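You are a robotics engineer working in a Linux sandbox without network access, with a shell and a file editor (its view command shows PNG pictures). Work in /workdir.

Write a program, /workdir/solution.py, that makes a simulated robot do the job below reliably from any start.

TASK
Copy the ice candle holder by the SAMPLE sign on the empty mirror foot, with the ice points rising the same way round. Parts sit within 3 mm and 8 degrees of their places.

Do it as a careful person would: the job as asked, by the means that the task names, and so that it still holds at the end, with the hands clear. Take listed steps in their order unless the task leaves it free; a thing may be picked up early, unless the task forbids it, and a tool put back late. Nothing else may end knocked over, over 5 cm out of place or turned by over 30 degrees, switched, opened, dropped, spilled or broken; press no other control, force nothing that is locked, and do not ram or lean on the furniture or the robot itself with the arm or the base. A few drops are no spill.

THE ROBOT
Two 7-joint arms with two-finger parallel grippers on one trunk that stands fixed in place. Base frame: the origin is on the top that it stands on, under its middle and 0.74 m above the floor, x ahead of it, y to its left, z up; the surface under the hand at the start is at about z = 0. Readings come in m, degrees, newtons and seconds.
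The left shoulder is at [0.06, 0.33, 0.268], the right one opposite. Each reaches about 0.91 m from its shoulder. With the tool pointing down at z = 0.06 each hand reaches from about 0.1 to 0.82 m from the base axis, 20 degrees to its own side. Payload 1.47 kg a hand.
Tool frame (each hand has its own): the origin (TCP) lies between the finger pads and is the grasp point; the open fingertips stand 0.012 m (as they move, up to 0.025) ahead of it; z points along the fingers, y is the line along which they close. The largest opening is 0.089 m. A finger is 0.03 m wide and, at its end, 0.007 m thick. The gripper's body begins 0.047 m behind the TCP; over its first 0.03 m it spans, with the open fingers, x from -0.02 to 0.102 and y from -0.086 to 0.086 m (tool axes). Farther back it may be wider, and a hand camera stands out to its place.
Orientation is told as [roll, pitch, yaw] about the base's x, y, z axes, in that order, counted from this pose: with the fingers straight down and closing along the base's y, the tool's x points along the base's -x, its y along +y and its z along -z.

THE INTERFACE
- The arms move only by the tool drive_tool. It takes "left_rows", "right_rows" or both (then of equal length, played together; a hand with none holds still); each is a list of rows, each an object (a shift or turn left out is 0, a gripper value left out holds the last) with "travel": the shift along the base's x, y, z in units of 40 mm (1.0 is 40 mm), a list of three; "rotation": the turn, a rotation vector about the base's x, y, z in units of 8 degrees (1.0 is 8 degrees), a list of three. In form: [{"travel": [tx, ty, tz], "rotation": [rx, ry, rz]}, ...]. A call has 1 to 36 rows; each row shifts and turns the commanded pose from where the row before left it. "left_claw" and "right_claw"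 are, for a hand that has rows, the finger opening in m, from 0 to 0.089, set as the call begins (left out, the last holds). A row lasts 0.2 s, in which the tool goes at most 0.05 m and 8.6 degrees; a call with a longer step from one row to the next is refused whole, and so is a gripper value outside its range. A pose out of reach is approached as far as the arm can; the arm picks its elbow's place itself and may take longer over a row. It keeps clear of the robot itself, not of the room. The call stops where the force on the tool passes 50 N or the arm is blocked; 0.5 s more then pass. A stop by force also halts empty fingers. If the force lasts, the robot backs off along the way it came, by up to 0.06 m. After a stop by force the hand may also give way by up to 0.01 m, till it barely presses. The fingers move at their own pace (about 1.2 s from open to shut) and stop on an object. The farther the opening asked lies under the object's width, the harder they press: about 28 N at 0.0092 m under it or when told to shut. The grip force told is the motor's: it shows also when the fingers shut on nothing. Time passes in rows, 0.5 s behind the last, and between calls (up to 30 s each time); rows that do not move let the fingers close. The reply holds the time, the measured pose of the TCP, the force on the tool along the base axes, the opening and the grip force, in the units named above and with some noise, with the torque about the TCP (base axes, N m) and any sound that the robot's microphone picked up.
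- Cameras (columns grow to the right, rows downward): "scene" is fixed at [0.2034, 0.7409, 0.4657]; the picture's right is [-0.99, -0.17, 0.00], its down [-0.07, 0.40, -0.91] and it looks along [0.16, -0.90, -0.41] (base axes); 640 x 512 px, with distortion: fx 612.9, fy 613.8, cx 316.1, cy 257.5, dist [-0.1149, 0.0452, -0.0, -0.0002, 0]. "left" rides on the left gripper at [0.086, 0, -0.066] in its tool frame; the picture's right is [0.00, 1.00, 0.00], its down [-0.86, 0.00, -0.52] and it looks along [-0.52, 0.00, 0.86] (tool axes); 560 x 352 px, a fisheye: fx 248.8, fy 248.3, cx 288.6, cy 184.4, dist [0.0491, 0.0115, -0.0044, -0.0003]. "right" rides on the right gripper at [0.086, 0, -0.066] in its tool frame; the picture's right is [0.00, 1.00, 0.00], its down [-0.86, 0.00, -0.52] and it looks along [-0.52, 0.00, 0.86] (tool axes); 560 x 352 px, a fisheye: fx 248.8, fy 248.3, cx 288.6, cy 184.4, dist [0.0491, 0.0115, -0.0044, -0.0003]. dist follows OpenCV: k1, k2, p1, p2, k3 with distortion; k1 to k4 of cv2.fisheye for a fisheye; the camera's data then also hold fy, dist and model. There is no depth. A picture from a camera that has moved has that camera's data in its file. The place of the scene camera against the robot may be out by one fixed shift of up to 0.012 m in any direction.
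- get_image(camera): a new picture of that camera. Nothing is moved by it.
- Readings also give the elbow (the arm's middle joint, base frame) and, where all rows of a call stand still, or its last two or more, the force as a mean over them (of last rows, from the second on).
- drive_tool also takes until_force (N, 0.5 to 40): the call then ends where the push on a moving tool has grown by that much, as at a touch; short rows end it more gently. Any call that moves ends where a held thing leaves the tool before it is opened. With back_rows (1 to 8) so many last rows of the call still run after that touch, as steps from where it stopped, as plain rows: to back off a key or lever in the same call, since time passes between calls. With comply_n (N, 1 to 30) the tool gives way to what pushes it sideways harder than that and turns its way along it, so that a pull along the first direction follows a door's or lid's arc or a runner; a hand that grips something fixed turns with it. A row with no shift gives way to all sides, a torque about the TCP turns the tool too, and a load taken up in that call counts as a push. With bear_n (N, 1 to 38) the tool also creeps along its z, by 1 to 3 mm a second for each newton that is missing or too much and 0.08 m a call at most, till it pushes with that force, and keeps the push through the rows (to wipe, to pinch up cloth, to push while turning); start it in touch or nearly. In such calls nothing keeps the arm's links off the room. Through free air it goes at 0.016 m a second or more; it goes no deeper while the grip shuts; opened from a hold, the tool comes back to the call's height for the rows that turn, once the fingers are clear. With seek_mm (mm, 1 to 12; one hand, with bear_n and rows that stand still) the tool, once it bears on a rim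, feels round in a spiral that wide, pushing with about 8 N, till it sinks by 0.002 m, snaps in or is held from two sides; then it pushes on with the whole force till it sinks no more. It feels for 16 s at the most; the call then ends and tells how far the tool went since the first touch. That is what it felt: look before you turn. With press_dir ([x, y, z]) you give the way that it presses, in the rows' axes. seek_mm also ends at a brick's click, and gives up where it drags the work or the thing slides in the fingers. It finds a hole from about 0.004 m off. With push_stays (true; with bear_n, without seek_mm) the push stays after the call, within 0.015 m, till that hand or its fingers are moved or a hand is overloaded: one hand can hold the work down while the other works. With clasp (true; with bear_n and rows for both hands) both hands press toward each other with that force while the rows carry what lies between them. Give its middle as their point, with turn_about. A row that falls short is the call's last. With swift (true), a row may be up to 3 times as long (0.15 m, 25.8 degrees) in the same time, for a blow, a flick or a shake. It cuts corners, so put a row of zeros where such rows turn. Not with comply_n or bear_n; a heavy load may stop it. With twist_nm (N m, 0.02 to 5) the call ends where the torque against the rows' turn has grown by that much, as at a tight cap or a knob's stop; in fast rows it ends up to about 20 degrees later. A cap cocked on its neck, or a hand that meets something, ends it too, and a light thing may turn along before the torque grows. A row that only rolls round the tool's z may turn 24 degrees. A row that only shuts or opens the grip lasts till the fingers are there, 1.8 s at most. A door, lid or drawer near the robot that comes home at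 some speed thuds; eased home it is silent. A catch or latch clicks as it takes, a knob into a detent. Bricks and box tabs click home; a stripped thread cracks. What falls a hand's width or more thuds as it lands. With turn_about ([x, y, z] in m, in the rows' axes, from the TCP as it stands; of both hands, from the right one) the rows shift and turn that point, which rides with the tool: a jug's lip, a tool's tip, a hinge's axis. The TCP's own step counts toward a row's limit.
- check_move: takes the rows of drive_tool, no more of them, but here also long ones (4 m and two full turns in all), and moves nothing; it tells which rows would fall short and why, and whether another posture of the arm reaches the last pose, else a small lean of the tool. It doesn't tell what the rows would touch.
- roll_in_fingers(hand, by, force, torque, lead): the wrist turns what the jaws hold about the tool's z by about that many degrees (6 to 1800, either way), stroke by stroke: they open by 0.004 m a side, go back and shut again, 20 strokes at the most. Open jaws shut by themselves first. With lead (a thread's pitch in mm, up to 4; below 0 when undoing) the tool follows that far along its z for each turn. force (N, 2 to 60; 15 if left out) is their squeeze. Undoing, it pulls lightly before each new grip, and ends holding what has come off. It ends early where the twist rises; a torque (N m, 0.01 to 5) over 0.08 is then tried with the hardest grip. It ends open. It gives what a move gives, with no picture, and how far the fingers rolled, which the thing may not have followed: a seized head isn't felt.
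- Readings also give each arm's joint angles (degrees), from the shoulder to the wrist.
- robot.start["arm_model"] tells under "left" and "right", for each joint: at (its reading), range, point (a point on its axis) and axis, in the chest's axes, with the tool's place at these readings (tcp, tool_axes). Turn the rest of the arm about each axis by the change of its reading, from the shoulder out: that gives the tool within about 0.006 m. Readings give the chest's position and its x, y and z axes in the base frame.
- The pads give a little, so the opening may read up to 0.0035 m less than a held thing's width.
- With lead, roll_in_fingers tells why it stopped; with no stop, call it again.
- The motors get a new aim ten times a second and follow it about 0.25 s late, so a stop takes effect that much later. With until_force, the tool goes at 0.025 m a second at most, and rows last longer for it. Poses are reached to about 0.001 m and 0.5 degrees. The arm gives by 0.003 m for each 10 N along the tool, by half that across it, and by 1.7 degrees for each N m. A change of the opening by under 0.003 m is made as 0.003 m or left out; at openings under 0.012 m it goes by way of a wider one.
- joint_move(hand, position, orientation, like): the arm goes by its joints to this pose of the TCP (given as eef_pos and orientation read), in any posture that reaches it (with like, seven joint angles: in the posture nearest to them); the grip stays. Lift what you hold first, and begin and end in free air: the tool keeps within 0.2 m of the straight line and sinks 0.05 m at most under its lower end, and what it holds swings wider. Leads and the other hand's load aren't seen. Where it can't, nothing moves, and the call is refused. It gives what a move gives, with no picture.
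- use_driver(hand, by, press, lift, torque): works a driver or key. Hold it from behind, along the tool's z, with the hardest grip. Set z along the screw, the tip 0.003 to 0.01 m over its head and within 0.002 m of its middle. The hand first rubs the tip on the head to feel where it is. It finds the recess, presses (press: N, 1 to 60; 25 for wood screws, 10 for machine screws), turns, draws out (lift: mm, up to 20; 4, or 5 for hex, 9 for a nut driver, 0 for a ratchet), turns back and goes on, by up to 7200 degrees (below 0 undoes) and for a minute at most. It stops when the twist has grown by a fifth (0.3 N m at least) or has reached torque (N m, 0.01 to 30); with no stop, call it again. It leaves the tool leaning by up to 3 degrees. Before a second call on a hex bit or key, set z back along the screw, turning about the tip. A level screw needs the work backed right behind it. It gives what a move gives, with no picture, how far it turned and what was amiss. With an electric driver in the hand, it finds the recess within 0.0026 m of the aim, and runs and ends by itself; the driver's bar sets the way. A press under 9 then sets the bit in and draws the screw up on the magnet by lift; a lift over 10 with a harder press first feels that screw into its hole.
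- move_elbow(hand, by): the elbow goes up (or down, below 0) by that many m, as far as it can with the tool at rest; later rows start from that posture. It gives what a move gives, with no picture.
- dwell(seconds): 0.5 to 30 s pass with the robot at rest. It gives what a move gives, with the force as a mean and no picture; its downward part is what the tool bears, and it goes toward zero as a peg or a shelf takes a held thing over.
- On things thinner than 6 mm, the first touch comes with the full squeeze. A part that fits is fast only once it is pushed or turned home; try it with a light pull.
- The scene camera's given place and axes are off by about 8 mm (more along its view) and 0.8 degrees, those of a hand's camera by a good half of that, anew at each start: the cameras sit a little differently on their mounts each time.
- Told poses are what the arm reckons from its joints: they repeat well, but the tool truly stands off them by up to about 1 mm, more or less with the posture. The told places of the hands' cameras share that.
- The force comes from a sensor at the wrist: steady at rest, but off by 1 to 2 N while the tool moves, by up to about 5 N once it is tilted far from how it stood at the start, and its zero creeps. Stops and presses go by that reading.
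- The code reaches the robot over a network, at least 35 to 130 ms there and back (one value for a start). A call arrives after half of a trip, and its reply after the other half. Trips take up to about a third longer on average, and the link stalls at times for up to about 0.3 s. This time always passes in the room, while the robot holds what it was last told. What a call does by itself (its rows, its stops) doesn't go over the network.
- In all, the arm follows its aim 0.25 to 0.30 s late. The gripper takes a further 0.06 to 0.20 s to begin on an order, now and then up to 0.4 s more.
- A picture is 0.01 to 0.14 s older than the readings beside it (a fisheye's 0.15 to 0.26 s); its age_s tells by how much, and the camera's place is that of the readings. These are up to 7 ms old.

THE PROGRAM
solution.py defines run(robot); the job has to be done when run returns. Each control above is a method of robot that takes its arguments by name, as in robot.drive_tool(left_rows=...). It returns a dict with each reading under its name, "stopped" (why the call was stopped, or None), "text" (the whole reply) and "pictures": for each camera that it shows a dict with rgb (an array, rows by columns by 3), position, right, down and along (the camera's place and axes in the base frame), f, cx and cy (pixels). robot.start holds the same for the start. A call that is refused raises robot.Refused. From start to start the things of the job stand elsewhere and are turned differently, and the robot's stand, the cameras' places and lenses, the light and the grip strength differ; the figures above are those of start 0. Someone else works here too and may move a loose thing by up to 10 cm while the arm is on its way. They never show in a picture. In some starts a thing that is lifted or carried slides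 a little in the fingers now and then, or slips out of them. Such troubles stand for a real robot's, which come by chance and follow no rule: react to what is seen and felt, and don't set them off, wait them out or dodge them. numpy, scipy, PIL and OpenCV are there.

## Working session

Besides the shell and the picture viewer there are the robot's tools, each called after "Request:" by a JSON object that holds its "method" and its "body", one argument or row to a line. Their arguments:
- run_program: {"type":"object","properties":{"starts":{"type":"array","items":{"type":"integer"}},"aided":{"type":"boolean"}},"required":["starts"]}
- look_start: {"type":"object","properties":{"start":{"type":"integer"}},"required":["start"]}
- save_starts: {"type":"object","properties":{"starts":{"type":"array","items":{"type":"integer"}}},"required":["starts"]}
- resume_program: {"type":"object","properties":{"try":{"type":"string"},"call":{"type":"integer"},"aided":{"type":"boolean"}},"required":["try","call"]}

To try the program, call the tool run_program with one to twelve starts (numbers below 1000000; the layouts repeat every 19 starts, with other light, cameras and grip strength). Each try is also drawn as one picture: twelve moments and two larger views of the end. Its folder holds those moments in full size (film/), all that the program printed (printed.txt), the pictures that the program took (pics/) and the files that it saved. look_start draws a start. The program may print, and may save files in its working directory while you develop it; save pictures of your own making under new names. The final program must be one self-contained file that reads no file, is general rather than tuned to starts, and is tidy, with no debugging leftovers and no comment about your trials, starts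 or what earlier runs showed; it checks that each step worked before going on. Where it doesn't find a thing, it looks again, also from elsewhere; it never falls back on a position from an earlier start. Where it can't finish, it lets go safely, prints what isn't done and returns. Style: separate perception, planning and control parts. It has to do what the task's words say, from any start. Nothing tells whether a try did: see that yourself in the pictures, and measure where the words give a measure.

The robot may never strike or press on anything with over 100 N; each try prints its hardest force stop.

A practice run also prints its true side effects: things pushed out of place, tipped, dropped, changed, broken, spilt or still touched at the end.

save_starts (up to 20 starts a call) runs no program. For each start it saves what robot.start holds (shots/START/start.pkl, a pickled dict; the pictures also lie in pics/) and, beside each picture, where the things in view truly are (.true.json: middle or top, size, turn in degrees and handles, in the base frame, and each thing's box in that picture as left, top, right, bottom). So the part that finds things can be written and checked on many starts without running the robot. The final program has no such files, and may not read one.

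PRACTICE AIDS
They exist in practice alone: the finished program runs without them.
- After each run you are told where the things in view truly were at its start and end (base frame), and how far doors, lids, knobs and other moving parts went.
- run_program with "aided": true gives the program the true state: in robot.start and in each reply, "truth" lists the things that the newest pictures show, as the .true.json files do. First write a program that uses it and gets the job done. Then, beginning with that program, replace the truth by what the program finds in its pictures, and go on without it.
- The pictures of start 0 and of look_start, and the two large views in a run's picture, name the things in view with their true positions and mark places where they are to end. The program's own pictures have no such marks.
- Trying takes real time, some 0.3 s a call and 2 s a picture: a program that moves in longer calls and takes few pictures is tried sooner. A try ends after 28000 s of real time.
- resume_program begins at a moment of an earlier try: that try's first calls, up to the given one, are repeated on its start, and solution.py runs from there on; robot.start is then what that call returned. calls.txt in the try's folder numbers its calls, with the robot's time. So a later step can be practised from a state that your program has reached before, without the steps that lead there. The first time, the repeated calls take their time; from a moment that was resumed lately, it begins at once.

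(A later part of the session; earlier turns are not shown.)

View /workdir/v/a.png

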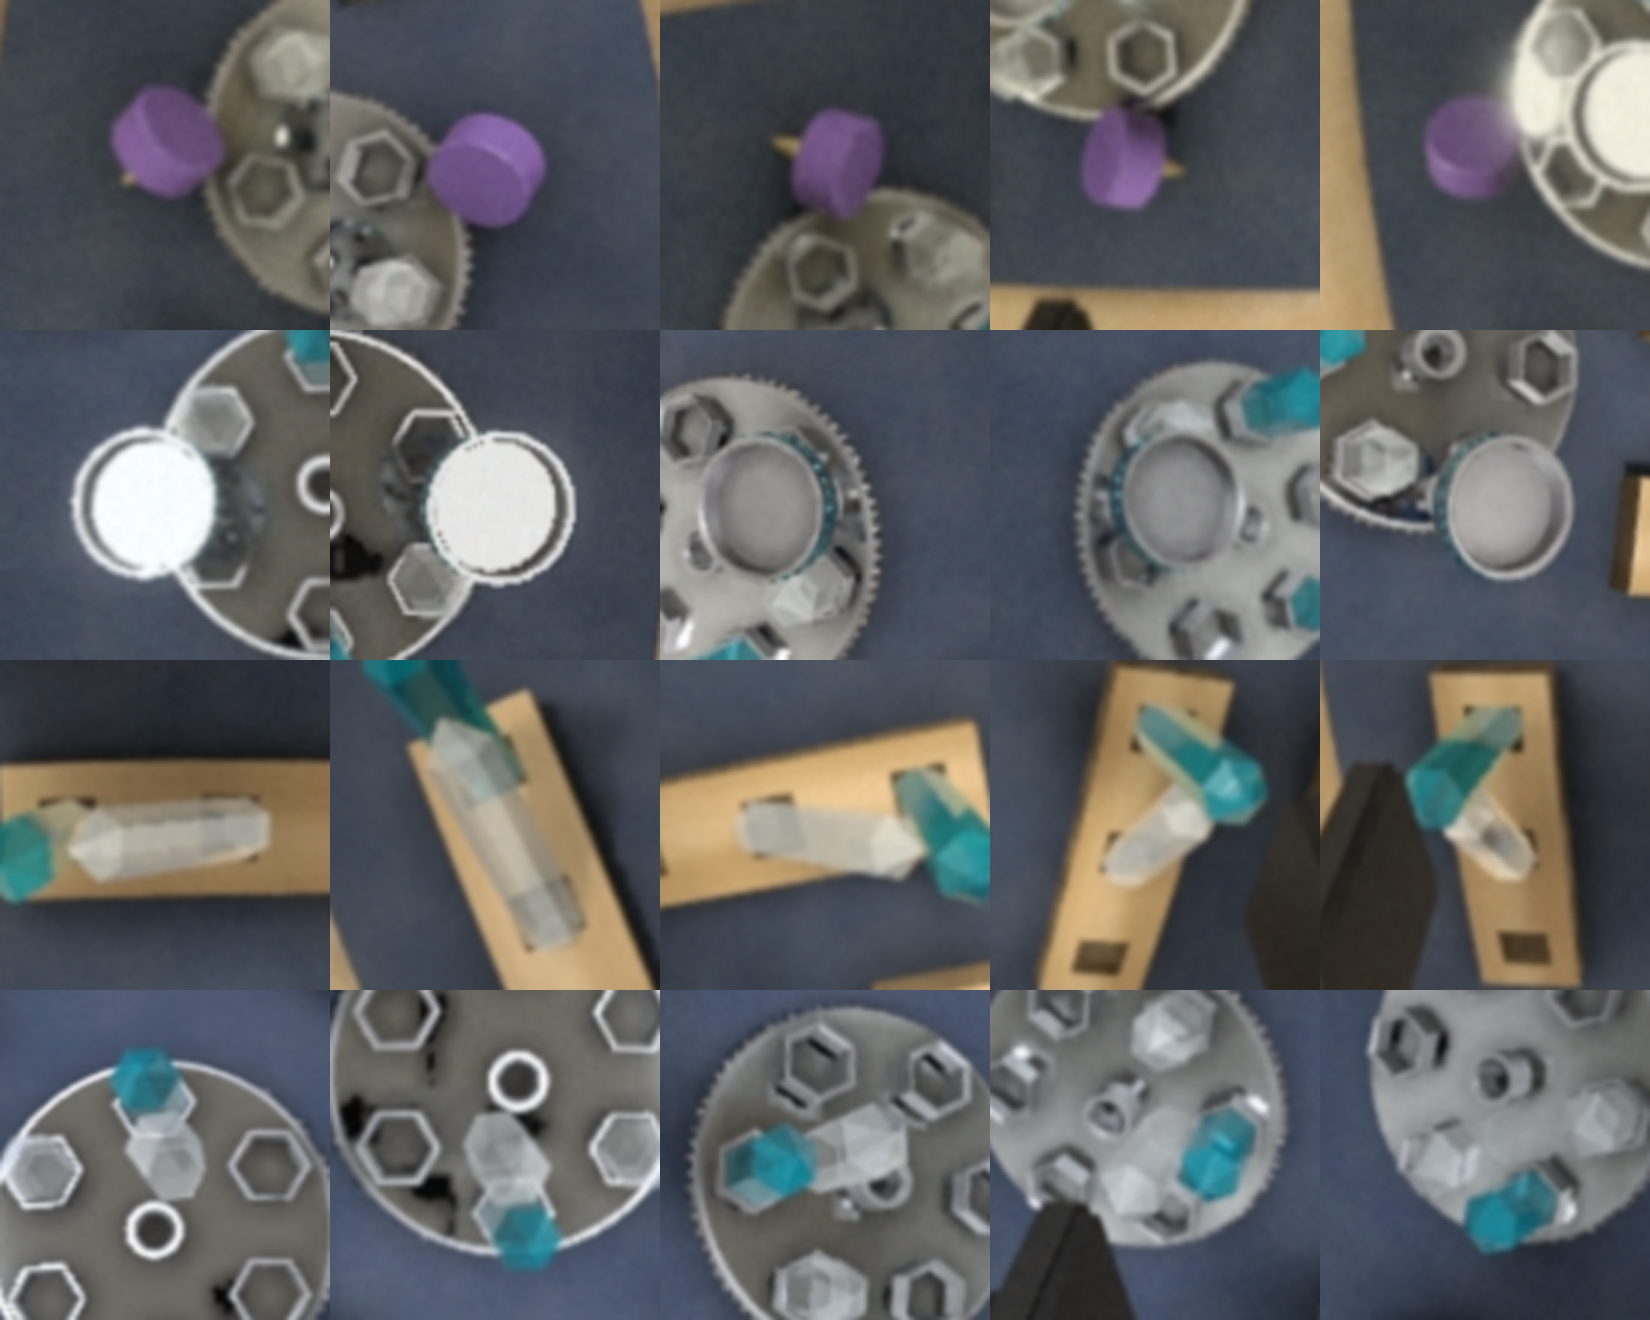

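```bash
cd /workdir && wc -l src/*.py && cat src/10_models.py
```

```text
  380 src/10_models.py
  752 src/20_perception.py
  477 src/30_planning.py
  341 src/40_control.py
  155 src/50_job.py
 2105 total
"""Copy the sample ice candle holder onto the empty mirror foot.

The file has five parts: models (geometry of the parts and of the hand), perception,
planning, control, and the job that ties them together.
Lengths are in metres and angles in radians; a pose is a 4 x 4 matrix in the base frame.
"""
from collections import Counter
from contextlib import suppress
from dataclasses import dataclass, replace
from itertools import product

import cv2
import numpy as np
from scipy import ndimage
from scipy.optimize import least_squares
from scipy.spatial import cKDTree
from scipy.spatial.transform import Rotation

# ======================================================================================
# Models
# ======================================================================================

DEG = np.pi / 180
SIXTH = np.pi / 3
X, Y, Z = np.eye(3)
HANDS = ("left", "right")
SIDE = {"left": 1, "right": -1}
OTHER = {"left": "right", "right": "left"}

BOARD_TOP = 0.008
RACK_SIZE = (0.17, 0.05, 0.015)
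RACK_FLOOR = 0.004
RACK_POCKETS = (-0.06, 0.0, 0.06)
STAND_SIZE = (0.06, 0.06, 0.02)
SIGN_SIZE = (0.072, 0.032, 0.028)

POINT_WIDTH = 0.020
POINT_RADIUS = POINT_WIDTH / np.sqrt(3)
POINT_TIP = 0.012
POINT_LENGTHS = (0.042, 0.054, 0.066, 0.078, 0.090, 0.102)
POINT_COLOURS = ("clear", "teal") * 3

FOOT_RADIUS = 0.068
MIRROR_TOP = 0.0105
SOCKET_RING = 0.048
SOCKET_TOP = 0.0202
TUBE_TOP = 0.0245

CUP_HEIGHT = 0.061
PEG_LENGTH = 0.013
BOWL_RADIUS = 0.0228
BOWL_BORE = 0.0205
BOWL_BOTTOM = 0.0476
BOWL_FLOOR = 0.0505

LIGHT_RADIUS = 0.019
WAX_RADIUS = 0.018
LIGHT_BODY = 0.018
LIGHT_HEIGHT = 0.039

WIDEST = 0.089
TOOL_DOWN = np.diag([-1.0, 1.0, -1.0])
COLUMN_RADIUS = 0.066
UPPER_ARM = 0.298
FOREARM = 0.351
FOREARM_KINK = 12.75 * DEG
WRIST_BACK = 0.247
WRIST_OFFSET = 0.076
WRIST_RADIUS = 0.08


class Trouble(Exception):
    """A step did not work; the message tells why."""


def note(*values):
    pass


def unit(v):
    return v / (np.linalg.norm(v, axis=-1, keepdims=True) + 1e-12)


def wrap(angle, period=2 * np.pi):
    return (angle + period / 2) % period - period / 2


def turn(vector):
    return Rotation.from_rotvec(vector).as_matrix()


def turn_vector(matrix):
    return Rotation.from_matrix(matrix).as_rotvec()


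def turn_between(a, b):
    """The rotation vector of the shortest turn that takes direction a to direction b."""
    axis = np.cross(a, b)
    return unit(axis) * np.arctan2(np.linalg.norm(axis), a @ b)


def pose_of(position=(0, 0, 0), rotation=np.eye(3)):
    position, rotation = np.asarray(position, float), np.asarray(rotation, float)
    pose = np.zeros(np.broadcast_shapes(position.shape[:-1], rotation.shape[:-2]) + (4, 4))
    pose[..., :3, :3], pose[..., :3, 3], pose[..., 3, 3] = rotation, position, 1
    return pose


def upright(position, yaw=0.0):
    return pose_of(position, turn(yaw * Z))


def inverse(pose):
    return pose_of(-pose[:3, :3].T @ pose[:3, 3], pose[:3, :3].T)


def to_world(pose, points):
    return np.asarray(points) @ pose[:3, :3].T + pose[:3, 3]


def to_local(pose, points):
    return (np.asarray(points) - pose[:3, 3]) @ pose[:3, :3]


def shifted(pose, shift):
    return pose_of(pose[:3, 3] + shift, pose[:3, :3])


def nudged(pose, change, frame):
    """The pose after a shift and a turn (six numbers, or rows of six) given in a frame."""
    change = np.asarray(change, float)
    return frame @ pose_of(change[..., :3], turn(change[..., 3:])) @ inverse(frame) @ pose


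def yaw_of(pose):
    return np.arctan2(pose[1, 0], pose[0, 0])


def tilt_of(pose):
    return np.arccos(np.clip(pose[2, 2], -1, 1))


def flat_distance(a, b):
    return np.linalg.norm(np.asarray(a)[..., :2] - np.asarray(b)[..., :2], axis=-1)


def circle(radius, height, sides):
    """Corners of a regular polygon that has a flat facing along x."""
    angle = (np.arange(sides) - 0.5) * 2 * np.pi / sides
    return np.column_stack([radius * np.cos(angle), radius * np.sin(angle), np.full(sides, height)])


def pieces(start, end, step=0.006):
    """Cut segments of equal length into short ones: middles, half vectors, parent index."""
    count = max(1, round(np.linalg.norm(end[0] - start[0]) / step))
    share = ((np.arange(count) + 0.5) / count)[None, :, None]
    middle = start[:, None] * (1 - share) + end[:, None] * share
    parent = np.repeat(np.arange(len(start)), count)
    return middle.reshape(-1, 3), (end - start)[parent] / (2 * count), parent


SMOOTH, CREASE, RIDGE, BEHIND_GLASS = range(4)


@dataclass
class Edges:
    """Short pieces of a model's edges, each with the normals of the two faces at it.

    A SMOOTH edge shows only as outline, a CREASE also as a step in shade, a RIDGE is a narrow rim
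    that shows as a bright line, and an edge BEHIND_GLASS shows through its own body.
    """
    middle: np.ndarray
    half: np.ndarray
    normals: np.ndarray
    kind: np.ndarray

    @classmethod
    def between(cls, start, end, first, second, kind):
        middle, half, parent = pieces(start, end)
        return cls(middle, half, np.stack([first, second], 1)[parent], np.full(len(parent), kind))

    @classmethod
    def loop(cls, corners, kind, facing=Z):
        """A closed line on a surface that faces a given way."""
        normals = np.broadcast_to(facing, corners.shape)
        return cls.between(corners, np.roll(corners, -1, 0), normals, normals, kind)

    @classmethod
    def joined(cls, groups):
        return cls(*(np.concatenate(arrays) for arrays in zip(*(vars(g).values() for g in groups))))

    @classmethod
    def lathe(cls, profile, sides, rings=CREASE):
        """The edges of a convex body with this profile of (radius, height), bottom first."""
        corners = [circle(radius, height, sides) for radius, height in profile]
        along = np.roll(circle(1, 0, sides), -1, 0) - circle(1, 0, sides)
        walls = [unit(np.cross(along, high - low)) for low, high in zip(corners, corners[1:])]
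        faces = [np.tile(-Z, (sides, 1)), *walls, np.tile(Z, (sides, 1))]
        groups = [cls.between(ring, np.roll(ring, -1, 0), faces[i], faces[i + 1], rings)
                  for i, ring in enumerate(corners) if profile[i][0] > 0]
        groups += [cls.between(low, high, wall, np.roll(wall, 1, 0), CREASE if sides == 6 else SMOOTH)
                   for low, high, wall in zip(corners, corners[1:], walls)]
        return cls.joined(groups)


class Shape:
    """A body round its z axis, with its origin in the middle of its bottom.

    bands are the ranges of heights by which it can be held, the main one first; hollow is the radius and floor of
    a recess; underside holds the edges that show when it is upside down, if those differ.
    """

    def __init__(self, profile, sides, edges, bands=(), hollow=(0, np.inf), underside=None):
        self.radii, self.heights = np.array(profile).T
        self.sides, self.bands, self.hollow = sides, bands, hollow
        self.edges, self.underside = edges, underside or edges
        self.length, self.radius = self.heights[-1], self.radii.max()
        self.centre = Z * self.length / 2
        self.surface = self._surface()

    @property
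    def flip(self):
        """The move that turns the body end for end and leaves its main band in place."""
        return pose_of(sum(self.bands[0]) * Z, turn(np.pi * Y))

    def radius_at(self, height):
        return np.interp(height, self.heights, self.radii)

    def grip_heights(self, step):
        return np.concatenate([np.arange(low + step / 2, high, step) for low, high in self.bands])

    def edges_in(self, pose):
        return self.edges if tilt_of(pose) < 125 * DEG else self.underside

    def _surface(self, step=0.003):
        outline = np.column_stack([np.r_[0, self.radii, 0], np.r_[0, self.heights, self.length]])
        points = []
        for low, high in zip(outline, outline[1:]):
            for radius, height in np.linspace(low, high, int(np.linalg.norm(high - low) / step) + 1, False):
                ring = circle(radius, height, self.sides)
                points.append(ring)
                if self.sides == 6:
                    points.append(pieces(ring, np.roll(ring, -1, 0))[0])
        return np.vstack(points)

    def depth(self, points, filled=False):
        """About how deep points (in the body's frame) lie inside it, or in its filled recess; below zero outside."""
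        x, y, z = np.moveaxis(points, -1, 0)
        distance = np.hypot(x, y)
        if self.sides == 6:
            distance = distance * np.cos(wrap(np.arctan2(y, x), SIXTH)) / np.cos(SIXTH / 2)
        sideways = self.radius_at(z) - distance
        from_recess = np.inf if filled else np.maximum(distance - self.hollow[0], self.hollow[1] - z)
        return np.minimum(np.minimum(sideways, from_recess), np.minimum(z, self.length - z))


def point_shape(length):
    """A six-sided glass shaft with a blunt tip; the edges of its base are broken."""
    shoulder, base = (POINT_RADIUS, length - POINT_TIP), circle(POINT_RADIUS, 0.0007, 6)
    edges = Edges.joined([Edges.lathe([(POINT_RADIUS, 0.0007), shoulder, (0, length + 0.0013)], 6),
                          Edges.loop(base, BEHIND_GLASS, -unit((base + np.roll(base, -1, 0)) * [1, 1, 0]))])
    return Shape([(POINT_RADIUS, 0), shoulder, (0.0011, length)], 6, edges, [(0, length - POINT_TIP)])


def cup_shape():
    """A glass stem on a peg under a metal bowl, of which only the side that faces up gives an outline."""
    peg = [(0.006, 0), (0.006, PEG_LENGTH - 1e-4)]
    stem = [(0.010, PEG_LENGTH), (0.0132, 0.0225), (0.0132, 0.038), (0.009, BOWL_BOTTOM - 1e-4)]
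    bowl = [(BOWL_RADIUS, BOWL_BOTTOM), (BOWL_RADIUS, BOWL_BOTTOM + 0.0005),
            (BOWL_RADIUS, CUP_HEIGHT - 0.0005), (BOWL_RADIUS, CUP_HEIGHT)]
    edges = Edges.joined([Edges.lathe(stem, 24, SMOOTH), Edges.lathe(bowl[2:], 40, SMOOTH),
                          Edges.loop(circle((BOWL_RADIUS + BOWL_BORE) / 2, CUP_HEIGHT, 40), RIDGE),
                          Edges.loop(circle(BOWL_BORE, BOWL_FLOOR, 40), CREASE),
                          Edges.loop(circle(BOWL_RADIUS, BOWL_BOTTOM, 40), CREASE, circle(1, 0, 40))])
    underside = Edges.joined([Edges.lathe(peg, 12, SMOOTH), Edges.lathe(stem, 24, SMOOTH),
                              Edges.lathe(bowl[:2], 40, SMOOTH)])
    bands = [(BOWL_BOTTOM, CUP_HEIGHT), (stem[1][1], stem[2][1])]
    return Shape([*peg, *stem, *bowl[::3]], 32, edges, bands, (BOWL_BORE, BOWL_FLOOR), underside)


def light_shape():
    flame = [(0.002, LIGHT_BODY + 1e-4), (0.004, 0.027), (0, LIGHT_HEIGHT)]
    profile = [(LIGHT_RADIUS, 0), (LIGHT_RADIUS, LIGHT_BODY), *flame]
    edges = Edges.lathe([(LIGHT_RADIUS, 0), (WAX_RADIUS, LIGHT_BODY)], 32)
    return Shape(profile, 32, edges, [(0, LIGHT_BODY)])


def socket_pose(index):
    """Where a seated ice point stands, in the foot's frame."""
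    return upright(turn(index * SIXTH * Z) @ [SOCKET_RING, 0, MIRROR_TOP], index * SIXTH)


def foot_shape():
    rim = circle(0.012 / np.cos(SIXTH / 2), SOCKET_TOP - MIRROR_TOP, 6)
    loops = [to_world(socket_pose(i), rim) for i in range(6)]
    loops += [circle(0.0086, TUBE_TOP, 16), circle(0.0662, MIRROR_TOP, 60)]
    edges = Edges.joined([Edges.loop(corners, RIDGE) for corners in loops])
    profile = [(FOOT_RADIUS, 0), (FOOT_RADIUS, MIRROR_TOP), (0.061, SOCKET_TOP),
               (0.011, SOCKET_TOP + 1e-4), (0.010, TUBE_TOP)]
    return Shape(profile, 72, edges)


@dataclass(eq=False)
class Thing:
    """A thing of the job; its pose is None as long as its place is not known."""
    name: str
    shape: Shape
    colour: str
    pose: np.ndarray = None
    seat: np.ndarray = None
    seat_depth: float = 0.0
    seated: bool = False

    @property
    def centre(self):
        return to_world(self.pose, self.shape.centre)

    @property
    def surface(self):
        return to_world(self.pose, self.shape.surface)

    @property
    def is_point(self):
        return self.shape.sides == 6


@dataclass
class Block:
    """A box that stands on the board or the table."""
    pose: np.ndarray
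    size: tuple

    def covers(self, points, margin=0.0):
        flat = (np.asarray(points)[..., :2] - self.pose[:2, 3]) @ self.pose[:2, :2]
        return np.all(np.abs(flat) < np.array(self.size[:2]) / 2 + margin, axis=-1)

    @property
    def top_corners(self):
        signs = np.array([[1, 1, 2], [-1, 1, 2], [-1, -1, 2], [1, -1, 2]])
        return to_world(self.pose, signs * self.size / 2)

    @property
    def surface(self):
        axes = [np.linspace(-0.5, 0.5, int(side / 0.004) + 2) for side in self.size]
        grid = np.stack(np.meshgrid(*axes), -1).reshape(-1, 3)
        outer = (np.abs(grid[:, :2]).max(1) > 0.499) | (grid[:, 2] > 0.499)
        return to_world(self.pose, (grid[outer] + Z / 2) * self.size)


def finger_reach(opening):
    """How far the fingertips stand ahead of the TCP; they swing forward as they close."""
    return np.sqrt(0.055 ** 2 - (0.0355 - (WIDEST - opening) / 2) ** 2) - 0.030


def pad_frame(opening):
    """The middle of the pads' grip, in the tool frame."""
    return pose_of((finger_reach(opening) - 0.008) * Z)


def hand_boxes(opening):
    """The hand as boxes (low corner, high corner) in the tool frame: the pads, the rest of the fingers, the body."""
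    finger = np.array([[[-0.016, 0.000, -0.045], [0.016, 0.007, 0.000]],
                       [[-0.010, 0.000, -0.045], [0.010, 0.012, -0.008]],
                       [[-0.016, 0.000, -0.058], [0.016, 0.018, -0.038]],
                       [[-0.016, -0.008, -0.076], [0.016, 0.034, -0.052]],
                       [[-0.012, 0.000, -0.110], [0.012, 0.043, -0.066]]])
    finger = finger + [0, opening / 2, finger_reach(opening)]
    fingers = np.stack([finger, np.sort(finger * [1, -1, 1], axis=1)], 1).reshape(-1, 2, 3)
    body = [[[-0.022, -0.054, -0.077], [0.026, 0.054, -0.047]],
            [[-0.040, -0.054, -0.160], [0.040, 0.054, -0.072]],
            [[-0.058, -0.020, -0.125], [0.000, 0.020, -0.075]],
            [[0.070, -0.016, -0.100], [0.116, 0.016, -0.056]],
            [[0.030, -0.008, -0.130], [0.090, 0.008, -0.078]],
            [[-0.052, -0.056, -0.290], [0.052, 0.056, -0.150]]]
    return np.vstack([fingers, body])


PAD_BOXES, FINGER_BOXES = 6, 10
```

```bash
cd /workdir && sed -n 1,420p src/20_perception.py
```

```text
# ======================================================================================
# Perception
# ======================================================================================

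def ramp(value, low, high):
    return np.clip((value - low) / (high - low), 0, 1).astype(np.float32)


def sample(image, pixels):
    """Read an image between its pixels; zero outside."""
    flat = np.asarray(pixels, np.float32).reshape(-1, 2)
    padded = np.pad(flat, ((0, 256 - len(flat) % 256), (0, 0))).reshape(-1, 256, 2)
    values = cv2.remap(image, padded, None, cv2.INTER_LINEAR).reshape(-1, *image.shape[2:])
    return values[:len(flat)].reshape(pixels.shape[:-1] + image.shape[2:])


class Camera:
    """What is learnt of a hand camera: the error of its mount and its colour cast."""

    def __init__(self):
        self.correction = np.zeros(6)
        self.board_tint, self.wood_tint = np.array([-0.32, -0.035]), np.array([0.43, 0.06])
        self.mounts = []

    def steady_tool(self, told, tool):
        """The tool's pose from the camera's, which is told more finely."""
        self.mounts.append(inverse(told) @ tool)
        mounts = np.array(self.mounts)
        return told @ pose_of(np.median(mounts[:, :3, 3], axis=0),
                              Rotation.from_matrix(mounts[:, :3, :3]).mean().as_matrix())

    def learn_tints(self, views):
        tints = np.vstack([view.tint[view.valid > 0][::7] for view in views])
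        for _ in range(3):
            self.board_tint, self.wood_tint = (
                np.median(tints[np.abs(tints - tint).max(1) < 0.2], axis=0)
                for tint in (self.board_tint, self.wood_tint))
        for view in views:
            view.classify()


class View:
    """One picture of a hand camera, with its geometry and its colour classes."""

    def __init__(self, picture, camera, tool, opening):
        axes = Rotation.from_matrix(np.column_stack([picture[k] for k in ("right", "down", "along")]))
        self.told = pose_of(picture["position"], axes.as_matrix())
        self.camera, self.tool, self.opening = camera, camera.steady_tool(self.told, tool), opening
        self.focus = np.array([picture["f"], picture.get("fy", picture["f"])])
        self.middle = np.array([picture["cx"], picture["cy"]])
        self.bend = np.r_[np.asarray(picture["dist"], float)[3::-1], 1]
        self.rgb = cv2.GaussianBlur(np.asarray(picture["rgb"], np.float32), (0, 0), 0.6)
        red, green, blue = np.moveaxis(np.log(self.rgb + 4), -1, 0)
        self.tint = np.dstack([red - blue, green - (red + blue) / 2])
        self.classify()

    def pose(self, correction=None):
        correction = self.camera.correction if correction is None else correction
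        return self.told @ pose_of(correction[:3], turn(correction[3:]))

    @property
    def eye(self):
        return to_world(self.told, self.camera.correction[:3])

    def project(self, points, correction=None):
        local = to_local(self.pose(correction), points)
        off_axis = np.hypot(local[..., 0], local[..., 1]) + 1e-12
        angle = np.minimum(np.arctan2(off_axis, local[..., 2]), 1.6)
        scale = angle * np.polyval(self.bend, angle * angle) / off_axis
        return local[..., :2] * scale[..., None] * self.focus + self.middle

    def classify(self):
        """Soft masks by colour. Glass, mirror and white lie between the board's and the wood's tint."""
        board, wood = self.camera.board_tint, self.camera.wood_tint
        tint = self.tint - (board + wood) / 2
        warmth = tint[..., 0] / ((wood[0] - board[0]) / 2)
        green = cv2.GaussianBlur(tint[..., 1] - warmth * (wood[1] - board[1]) / 2, (0, 0), 0.7)
        teal, purple = ramp(green, 0.04, 0.16), ramp(-green, 0.06, 0.16)
        plain = 1 - np.maximum(teal, purple)
        grey = ramp(-np.abs(warmth), -0.85, -0.5)
        solid = cv2.morphologyEx(np.maximum(grey, 1 - plain), cv2.MORPH_OPEN, np.ones((5, 5)))
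        self.masks = {"solid": solid, "clear": solid * plain, "teal": teal,
                      "candle": solid * (1 - teal), "purple": purple,
                      "wood": ramp(warmth, 0.0, 0.5) * plain, "board": ramp(-warmth, 0.3, 0.7) * plain}
        self.valid = self._valid()

    def _valid(self):
        """The pixels inside the lens's circle that the hand does not hide."""
        light = cv2.GaussianBlur(self.rgb.max(2), (0, 0), 1.5)
        labels, _ = ndimage.label(light < 14)
        corners = labels[[0, 0, -1, -1], [0, -1, 0, -1]]
        valid = np.uint8(~np.isin(labels, corners[corners > 0]))
        for box in hand_boxes(self.opening)[:FINGER_BOXES + 1]:
            points = np.array(list(product(*np.linspace(*box, 3).T)))
            cv2.fillConvexPoly(valid, cv2.convexHull(np.int32(self.project(to_world(self.tool, points)))), 0)
        return cv2.erode(valid, np.ones((7, 7)), borderValue=0).astype(np.float32)

    def discount_mirror(self, foot_pose):
        """Take the bare mirror out of the parts' masks; glass and wax before it show lighter than it does."""
        rim = self.project(to_world(foot_pose, circle(FOOT_RADIUS + 0.004, MIRROR_TOP, 36)))
        disc = cv2.fillPoly(np.zeros_like(self.valid), [np.int32(rim)], 1)
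        light, mirror = self.rgb.mean(2), disc * self.valid * (self.masks["solid"] - self.masks["teal"]) > 0.5
        if mirror.any():
            pale = cv2.morphologyEx(ramp(light / np.median(light[mirror]), 1.0, 1.2), cv2.MORPH_OPEN, np.ones((5, 5)))
            kept = np.maximum.reduce([pale, 1 - disc, self.masks["purple"]])
            self.masks.update({name: np.minimum(self.masks[name], kept) for name in ("clear", "candle")})

    def sees(self, points):
        return sample(self.valid, self.project(points)) > 0.99

    def profiles(self, middle, half, offsets):
        """Colours across pieces of edges, averaged along each: places, normals, colours, in sight."""
        place = self.project(middle)
        along = self.project(middle + half) - place
        normal = unit(along[:, ::-1] * [1, -1])
        across = place[:, None] + offsets[:, None] * normal[:, None]
        pixels = across[:, :, None] + np.linspace(-0.7, 0.7, 5)[:, None] * along[:, None, None]
        in_sight = sample(self.valid, across).min(1) > 0.99
        return place, normal, sample(self.rgb, pixels).mean(2), in_sight


def vote(views, points, names):
    """For each mask, the share of the views in which the points fall on it; and how many see them."""
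    sums = np.zeros((len(names) + 1,) + points.shape[:-1], np.float32)
    for view in views:
        pixels = view.project(points).astype(np.float32)
        for total, mask in zip(sums, [view.masks[name] for name in names] + [1]):
            total += sample(mask * view.valid, pixels)
    return dict(zip(names, sums / np.maximum(sums[-1], 1))), sums[-1]


def best_peaks(response, offsets, reach):
    """In each row the offset and the height of the best peak; near ones are preferred."""
    left, middle, right = response[:, :-2], response[:, 1:-1], response[:, 2:]
    merit = middle * ((middle > left) & (middle >= right)) * np.exp(-(offsets[1:-1] / reach) ** 2)
    at = np.arange(len(merit)), merit.argmax(1)
    bend = np.minimum(left[at] - 2 * middle[at] + right[at], -1e-9)
    between = np.clip((left[at] - right[at]) / (2 * bend), -1, 1) * (offsets[1] - offsets[0])
    return offsets[1:-1][at[1]] + between, middle[at] * (merit[at] > 0)


# ---- the board, and the cameras' mounts from its edges --------------------------------

CELL = 0.004
GRID = np.stack(np.meshgrid(np.arange(0.02, 0.70, CELL), np.arange(-0.58, 0.56, CELL),
                            np.arange(0.002, 0.13, CELL), indexing="ij"), -1)


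def layer(height):
    return round((height - GRID[0, 0, 0, 2]) / CELL)


def find_board(views):
    share, seen = vote(views, GRID[:, :, layer(BOARD_TOP)], ["board"])
    labels, count = ndimage.label(ndimage.binary_opening((share["board"] > 0.5) & (seen > 1.5)))
    if not count:
        raise Trouble("the blue board is not in sight")
    cells = GRID[:, :, 0, :2][labels == np.bincount(labels[labels > 0]).argmax()]
    centre, size, angle = cv2.minAreaRect(np.float32(cells))
    return Block(upright([*centre, 0], angle * DEG), (*size, BOARD_TOP))


def calibrate(views, board):
    """Fit the cameras' mounts and the board so that its edges agree in all views."""
    cameras = list(dict.fromkeys(view.camera for view in views))
    shares = [np.linspace(0.03, 0.97, int(board.size[i % 2] / 0.013))[:, None] for i in range(4)]

    def board_from(values):
        return Block(upright([*values[:2], 0], values[2]), (*values[3:5], BOARD_TOP))

    def outline(values):
        corners = board_from(values).top_corners
        sides = list(zip(corners, np.roll(corners, -1, 0) - corners, shares))
        return (np.vstack([start + way * share for start, way, share in sides]),
                np.vstack([unit(way) * 0.005 + 0 * share for _, way, share in sides]))

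    def correction(values, view):
        return values[5:].reshape(-1, 6)[cameras.index(view.camera)]

    def sight(view, values, reach):
        offsets = np.arange(-reach - 3, reach + 3.1, 0.5)
        place, normal, colours, good = view.profiles(*outline(values), offsets)
        warmth = (colours[..., 0] - colours[..., 2]) / (colours.mean((1, 2))[:, None] + 10)
        shift, height = best_peaks(warmth[:, 4:-8] - warmth[:, 8:-4], offsets[6:-6], 2 * reach)
        found = place + shift[:, None] * normal
        good &= (height > 0.08) & (sample(view.masks["board"], found + 4 * normal) > 0.8)
        good &= sample(view.masks["wood"], found - 4 * normal) > 0.8
        return good, found[good], normal[good]

    def errors(values, sights):
        middle = outline(values)[0]
        misses = [((view.project(middle[good], correction(values, view)) - found) * normal).sum(1)
                  for view, (good, found, normal) in zip(views, sights)]
        return np.concatenate(misses + [values[5:] / 0.03])

    values = np.r_[board.pose[:2, 3], yaw_of(board.pose), board.size[:2],
                   np.ravel([camera.correction for camera in cameras])]
    for reach in (14, 7, 3, 2):
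        sights = [sight(view, values, reach) for view in views]
        values = least_squares(errors, values, args=(sights,), loss="cauchy", f_scale=reach / 5, x_scale=1e-3).x
        for view in views:
            view.camera.correction = correction(values, view)
    misses = errors(values, sights)
    if len(misses) < 20 * len(views) or np.median(np.abs(misses)) > 0.6:
        raise Trouble("the pictures of the board do not agree")
    for view in views:
        view.classify()
    return board_from(values)


# ---- fitting a model to the pictures ---------------------------------------------------

def hidden(points, eye, bodies):
    """Which points have one of the bodies (shape, pose) between them and the eye."""
    rays = points[:, None] + np.r_[0.003:0.03:0.0015, 0.03:0.16:0.004][:, None] * unit(eye - points)[:, None]
    covered = np.zeros(len(points), bool)
    for shape, pose, margin in bodies:
        covered |= (shape.depth(to_local(pose, rays)) > -margin).any(1)
    return covered


def sight_edges(view, shape, pose, reach, screens):
    """Look across a model's edges for their images: model points, places, normals, weights."""
    edges = shape.edges_in(pose)
    facing = np.einsum("nfk,nk->nf", edges.normals, unit(to_local(pose, view.eye) - edges.middle))
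    outline = (facing.min(1) <= 0) & (facing.max(1) > 0)
    shown = outline | ((facing.min(1) > 0.2) & (edges.kind != SMOOTH))
    bodies = [(thing.shape, thing.pose, 0.0015) for thing in screens]
    if BEHIND_GLASS not in edges.kind:
        bodies.append((shape, pose, -0.0005))
    shown[shown] = ~hidden(to_world(pose, edges.middle[shown]), view.eye, bodies)
    middle, half = to_world(pose, edges.middle[shown]), edges.half[shown] @ pose[:3, :3].T
    distance = np.linalg.norm(to_world(pose, shape.centre) - view.eye)
    wide = int(np.clip(round(2 * 0.0022 * view.focus[0] / distance), 4, 9))
    offsets = np.arange(-2 * reach - wide - 1, 2 * reach + wide + 2) / 2
    place, normal, colours, good = view.profiles(middle, half, offsets)
    colours = colours / (colours.mean((1, 2), keepdims=True) + 10)
    red, green, blue = np.moveaxis(colours, -1, 0)
    light = colours.mean(2)
    channels = np.dstack([light, 1.5 * (red - blue), 1.5 * (green - (red + blue) / 2)])

    def moved(values, by):
        return values[:, wide + by:values.shape[1] - wide + by]

    step = np.linalg.norm(moved(channels, 2) - moved(channels, -2), axis=2)
    broad = ndimage.gaussian_filter1d(light, wide / 4, axis=1)
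    rise, fall = moved(broad, 0) - moved(broad, -wide), moved(broad, 0) - moved(broad, wide)
    ridge = np.sqrt(np.maximum(rise, 0) * np.maximum(fall, 0))
    is_ridge = edges.kind[shown] == RIDGE
    shift, height = best_peaks(np.where(is_ridge[:, None], ridge, step), offsets[wide:-wide], reach)
    weight = ramp(height, 0.03, 0.15) * np.where(outline[shown] | is_ridge, 1, 0.5)
    return edges.middle[shown][good], (place + shift[:, None] * normal)[good], normal[good], weight[good]


@dataclass
class Fit:
    pose: np.ndarray
    agreement: float
    pieces_seen: int


def fit_edges(shape, pose, views, leeway, frame=None, screens=(), reaches=(4, 3, 2, 2)):
    """Move a model until its edges lie on those in the pictures.

    leeway tells how far the pose may be off along and about the axes of the frame.
    """
    frame = pose_of(pose[:3, 3]) if frame is None else frame
    stiffness = np.diag(1 / (np.asarray(leeway) + 1e-6) ** 2)
    change, probes = np.zeros(6), np.vstack([np.zeros(6), 1e-5 * np.eye(6)])
    for reach in reaches:
        poses = nudged(pose, change + probes, frame)
        rows, weights = [], []
        for view in views:
            points, found, normal, weight = sight_edges(view, shape, poses[0], reach, screens)
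            placed = np.stack([to_world(each, points) for each in poses])
            rows.append(((view.project(placed) - found) * normal).sum(2).T)
            weights.append(weight)
        rows, weights = np.vstack(rows), np.concatenate(weights)
        miss, slope, step = rows[:, 0], (rows[:, 1:] - rows[:, :1]) / 1e-5, np.zeros(6)
        for _ in range(8):
            trust = weights / (1 + ((miss + slope @ step) / (0.3 * reach)) ** 2)
            firmness = slope.T @ (trust[:, None] * slope) + stiffness
            step = -np.linalg.solve(firmness, slope.T @ (trust * miss) + stiffness @ change)
        change += step
    agreement = np.sum(weights * (np.abs(miss + slope @ step) < 0.8)) / max(len(weights), 20)
    return Fit(nudged(pose, change, frame), agreement, len(weights))


def outline_scores(thing, poses, views):
    """For each pose, how well the outline parts the thing's colour from the rest (up to 1).

    The ends of a point tell its length and count double; its glassy base fades into the ground.
    """
    edges, total, count = thing.shape.edges_in(poses[0]), np.zeros(len(poses)), np.zeros(len(poses))
    outward = edges.normals.sum(1)
    lever = np.einsum("nfk,nk->nf", edges.normals, edges.middle)
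    for view in views:
        eyes = np.einsum("pkj,pk->pj", poses[:, :3, :3], view.eye - poses[:, :3, 3])
        facing = np.einsum("nfk,pk->pnf", edges.normals, eyes, optimize=True) > lever
        which, edge = np.nonzero(facing[..., 0] != facing[..., 1])
        middle, half, out = (np.einsum("njk,nk->nj", poses[which, :3, :3], vectors[edge])
                             for vectors in (edges.middle, edges.half, outward))
        middle += poses[which, :3, 3]
        ray = middle - view.eye
        across = np.cross(unit(ray), half)
        weight = np.linalg.norm(across, axis=1)
        gap = 2.0 * np.linalg.norm(ray, axis=1) / view.focus[0] * np.sign((across * out).sum(1))
        across = unit(across) * gap[:, None]
        pixels = view.project(np.stack([middle - across, middle + across]))
        weight *= sample(view.valid, pixels).min(0)
        if thing.is_point:
            weight *= np.where(poses[which, 2, 2] > 0.7, ramp(edges.middle[edge, 2], 0.006, 0.022), 1)
            weight *= np.where(np.abs(edges.normals[edge, :, 2]).max(1) > 0.1, 2, 1)
        inside, outside = sample(view.masks[thing.colour], pixels)
        total += np.bincount(which, weight * (inside - outside), len(poses))
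        count += np.bincount(which, weight, len(poses))
    return total / np.maximum(count, 0.03)


def climb(thing, pose, views, leeway, frame=None, rounds=7):
    """Search round a pose for the one whose outline fits best: that pose and its score."""
    frame = pose_of(to_world(pose, thing.shape.centre), pose[:3, :3]) if frame is None else frame
    random = np.random.default_rng(0)
    mean, spread = np.zeros(6), np.asarray(leeway, float)
    best = mean
    for _ in range(rounds):
        changes = np.vstack([best, mean, mean + spread * random.normal(size=(46, 6))])
        scores = outline_scores(thing, nudged(pose, changes, frame), views)
        elite = changes[np.argsort(-scores)[:8]]
        best, mean, spread = elite[0], elite.mean(0), 0.35 * spread + 0.6 * elite.std(0)
    return nudged(pose, best, frame), scores.max()


def nearest_views(views, point, count):
    seeing = [view for view in views if view.sees(point[None])[0]]
    return sorted(seeing, key=lambda view: np.linalg.norm(view.eye - point))[:count]


def fit_foot(foot, pose, views, screens=(), any_yaw=False):
    """Fit a foot to its bright rims, trying all turns of it if asked to."""
    leeway = (0.004, 0.004, 0, 0, 0, 0.1)
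    if any_yaw:
        starts = [pose @ upright((0, 0, 0), yaw) for yaw in np.arange(-25, 35, 10) * DEG]
        fits = [fit_edges(foot.shape, start, views, leeway, None, screens, (6, 4, 3)) for start in starts]
        pose = max(fits, key=lambda fit: fit.agreement).pose
    return fit_edges(foot.shape, pose, views, leeway, None, screens)


# ---- finding things in the whole scene -------------------------------------------------

class Hull:
    """The room above the table, carved by several views: where do all of them show a colour?"""

    def __init__(self, views):
        self.views = views
        self.share, self.seen = vote(views, GRID, ["solid", "clear", "teal", "candle", "purple", "wood"])
        for share in self.share.values():
            share *= self.seen > 1.9

    def read(self, name, points):
        index = np.rint((points - GRID[0, 0, 0]) / CELL).astype(int)
        return self.share[name][tuple(np.moveaxis(np.clip(index, 0, np.array(GRID.shape[:3]) - 1), -1, 0))]


def match_block(evidence, size):
    """The place where a box of this size covers most of the evidence and leaves least round it."""
    reach = np.arange(-26, 27) * CELL
    cells = np.stack(np.meshgrid(reach, reach, indexing="ij"), -1)
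    best = (-np.inf, None)
    for yaw in np.arange(0, 180, 2) * DEG:
        outside = (np.abs(cells @ turn(yaw * Z)[:2, :2]) - np.array(size[:2]) / 2).max(-1)
        inner = ramp(-outside, -CELL / 2, CELL / 2)
        kernel = (2 * inner - ramp(-outside, -0.010, -0.006)) / inner.sum()
        score = cv2.resize(cv2.filter2D(evidence, -1, kernel), None, fx=4, fy=4, interpolation=cv2.INTER_CUBIC)
        if score.max() > best[0]:
            at = (np.array(np.unravel_index(score.argmax(), score.shape)) - 1.5) / 4
            best = (score.max(), Block(upright([*(GRID[0, 0, 0, :2] + at * CELL), BOARD_TOP], yaw), size))
    return best[1] if best[0] > 0.35 else None


def find_discs(hull, free):
    """The middles of the two mirror feet; the one that carries more comes last."""
    reach = np.arange(-22, 23) * CELL
    radius = np.hypot(*np.meshgrid(reach, reach))
    inner, outer = radius < FOOT_RADIUS, (radius > FOOT_RADIUS + CELL) & (radius < FOOT_RADIUS + 4 * CELL)
    score = cv2.filter2D(hull.share["solid"][:, :, layer(BOARD_TOP + MIRROR_TOP)] * free, -1,
                         inner / inner.sum() - outer / outer.sum())
    discs = []
    for _ in range(2):
        if score.max() < 0.5:
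            raise Trouble("the two mirror feet are not both in sight")
        centre = np.r_[GRID[:, :, 0, :2][np.unravel_index(score.argmax(), score.shape)], BOARD_TOP]
        distance = flat_distance(GRID[:, :, 0], centre)
        discs.append((np.sum(hull.share["teal"][distance < FOOT_RADIUS] > 0.6), centre))
        score[distance < 1.8 * FOOT_RADIUS] = 0
    return [centre for _, centre in sorted(discs, key=lambda disc: disc[0])]


def read_sample(hull, centre, points):
    """How the sample is built: the bearing of its shortest point and the way round (+1 or -1)."""
    bearings = np.arange(0, 360, 2) * DEG
    views, best = nearest_views(hull.views, centre + 0.06 * Z, 8), {}
    for way in (1, -1):
        scores = sum(outline_scores(point, np.array([upright(centre, bearing) @ socket_pose(way * rank)
                                                     for bearing in bearings]), views)
                     for rank, point in enumerate(points))
        best[way] = (scores.max(), bearings[scores.argmax()])
    way = max(best, key=best.get)
    if best[way][0] < 1.08 * best[-way][0]:
        raise Trouble("the order of the sample's points is not clear")
    return best[way][1], way


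def on_ground(shape, rotation):
    """The pose in which a body so turned touches level ground, with its middle over the origin."""
    middle = rotation @ shape.centre
    return pose_of([-middle[0], -middle[1], -(shape.surface @ rotation[2]).min()], rotation)


def lying_tilt(shape):
```

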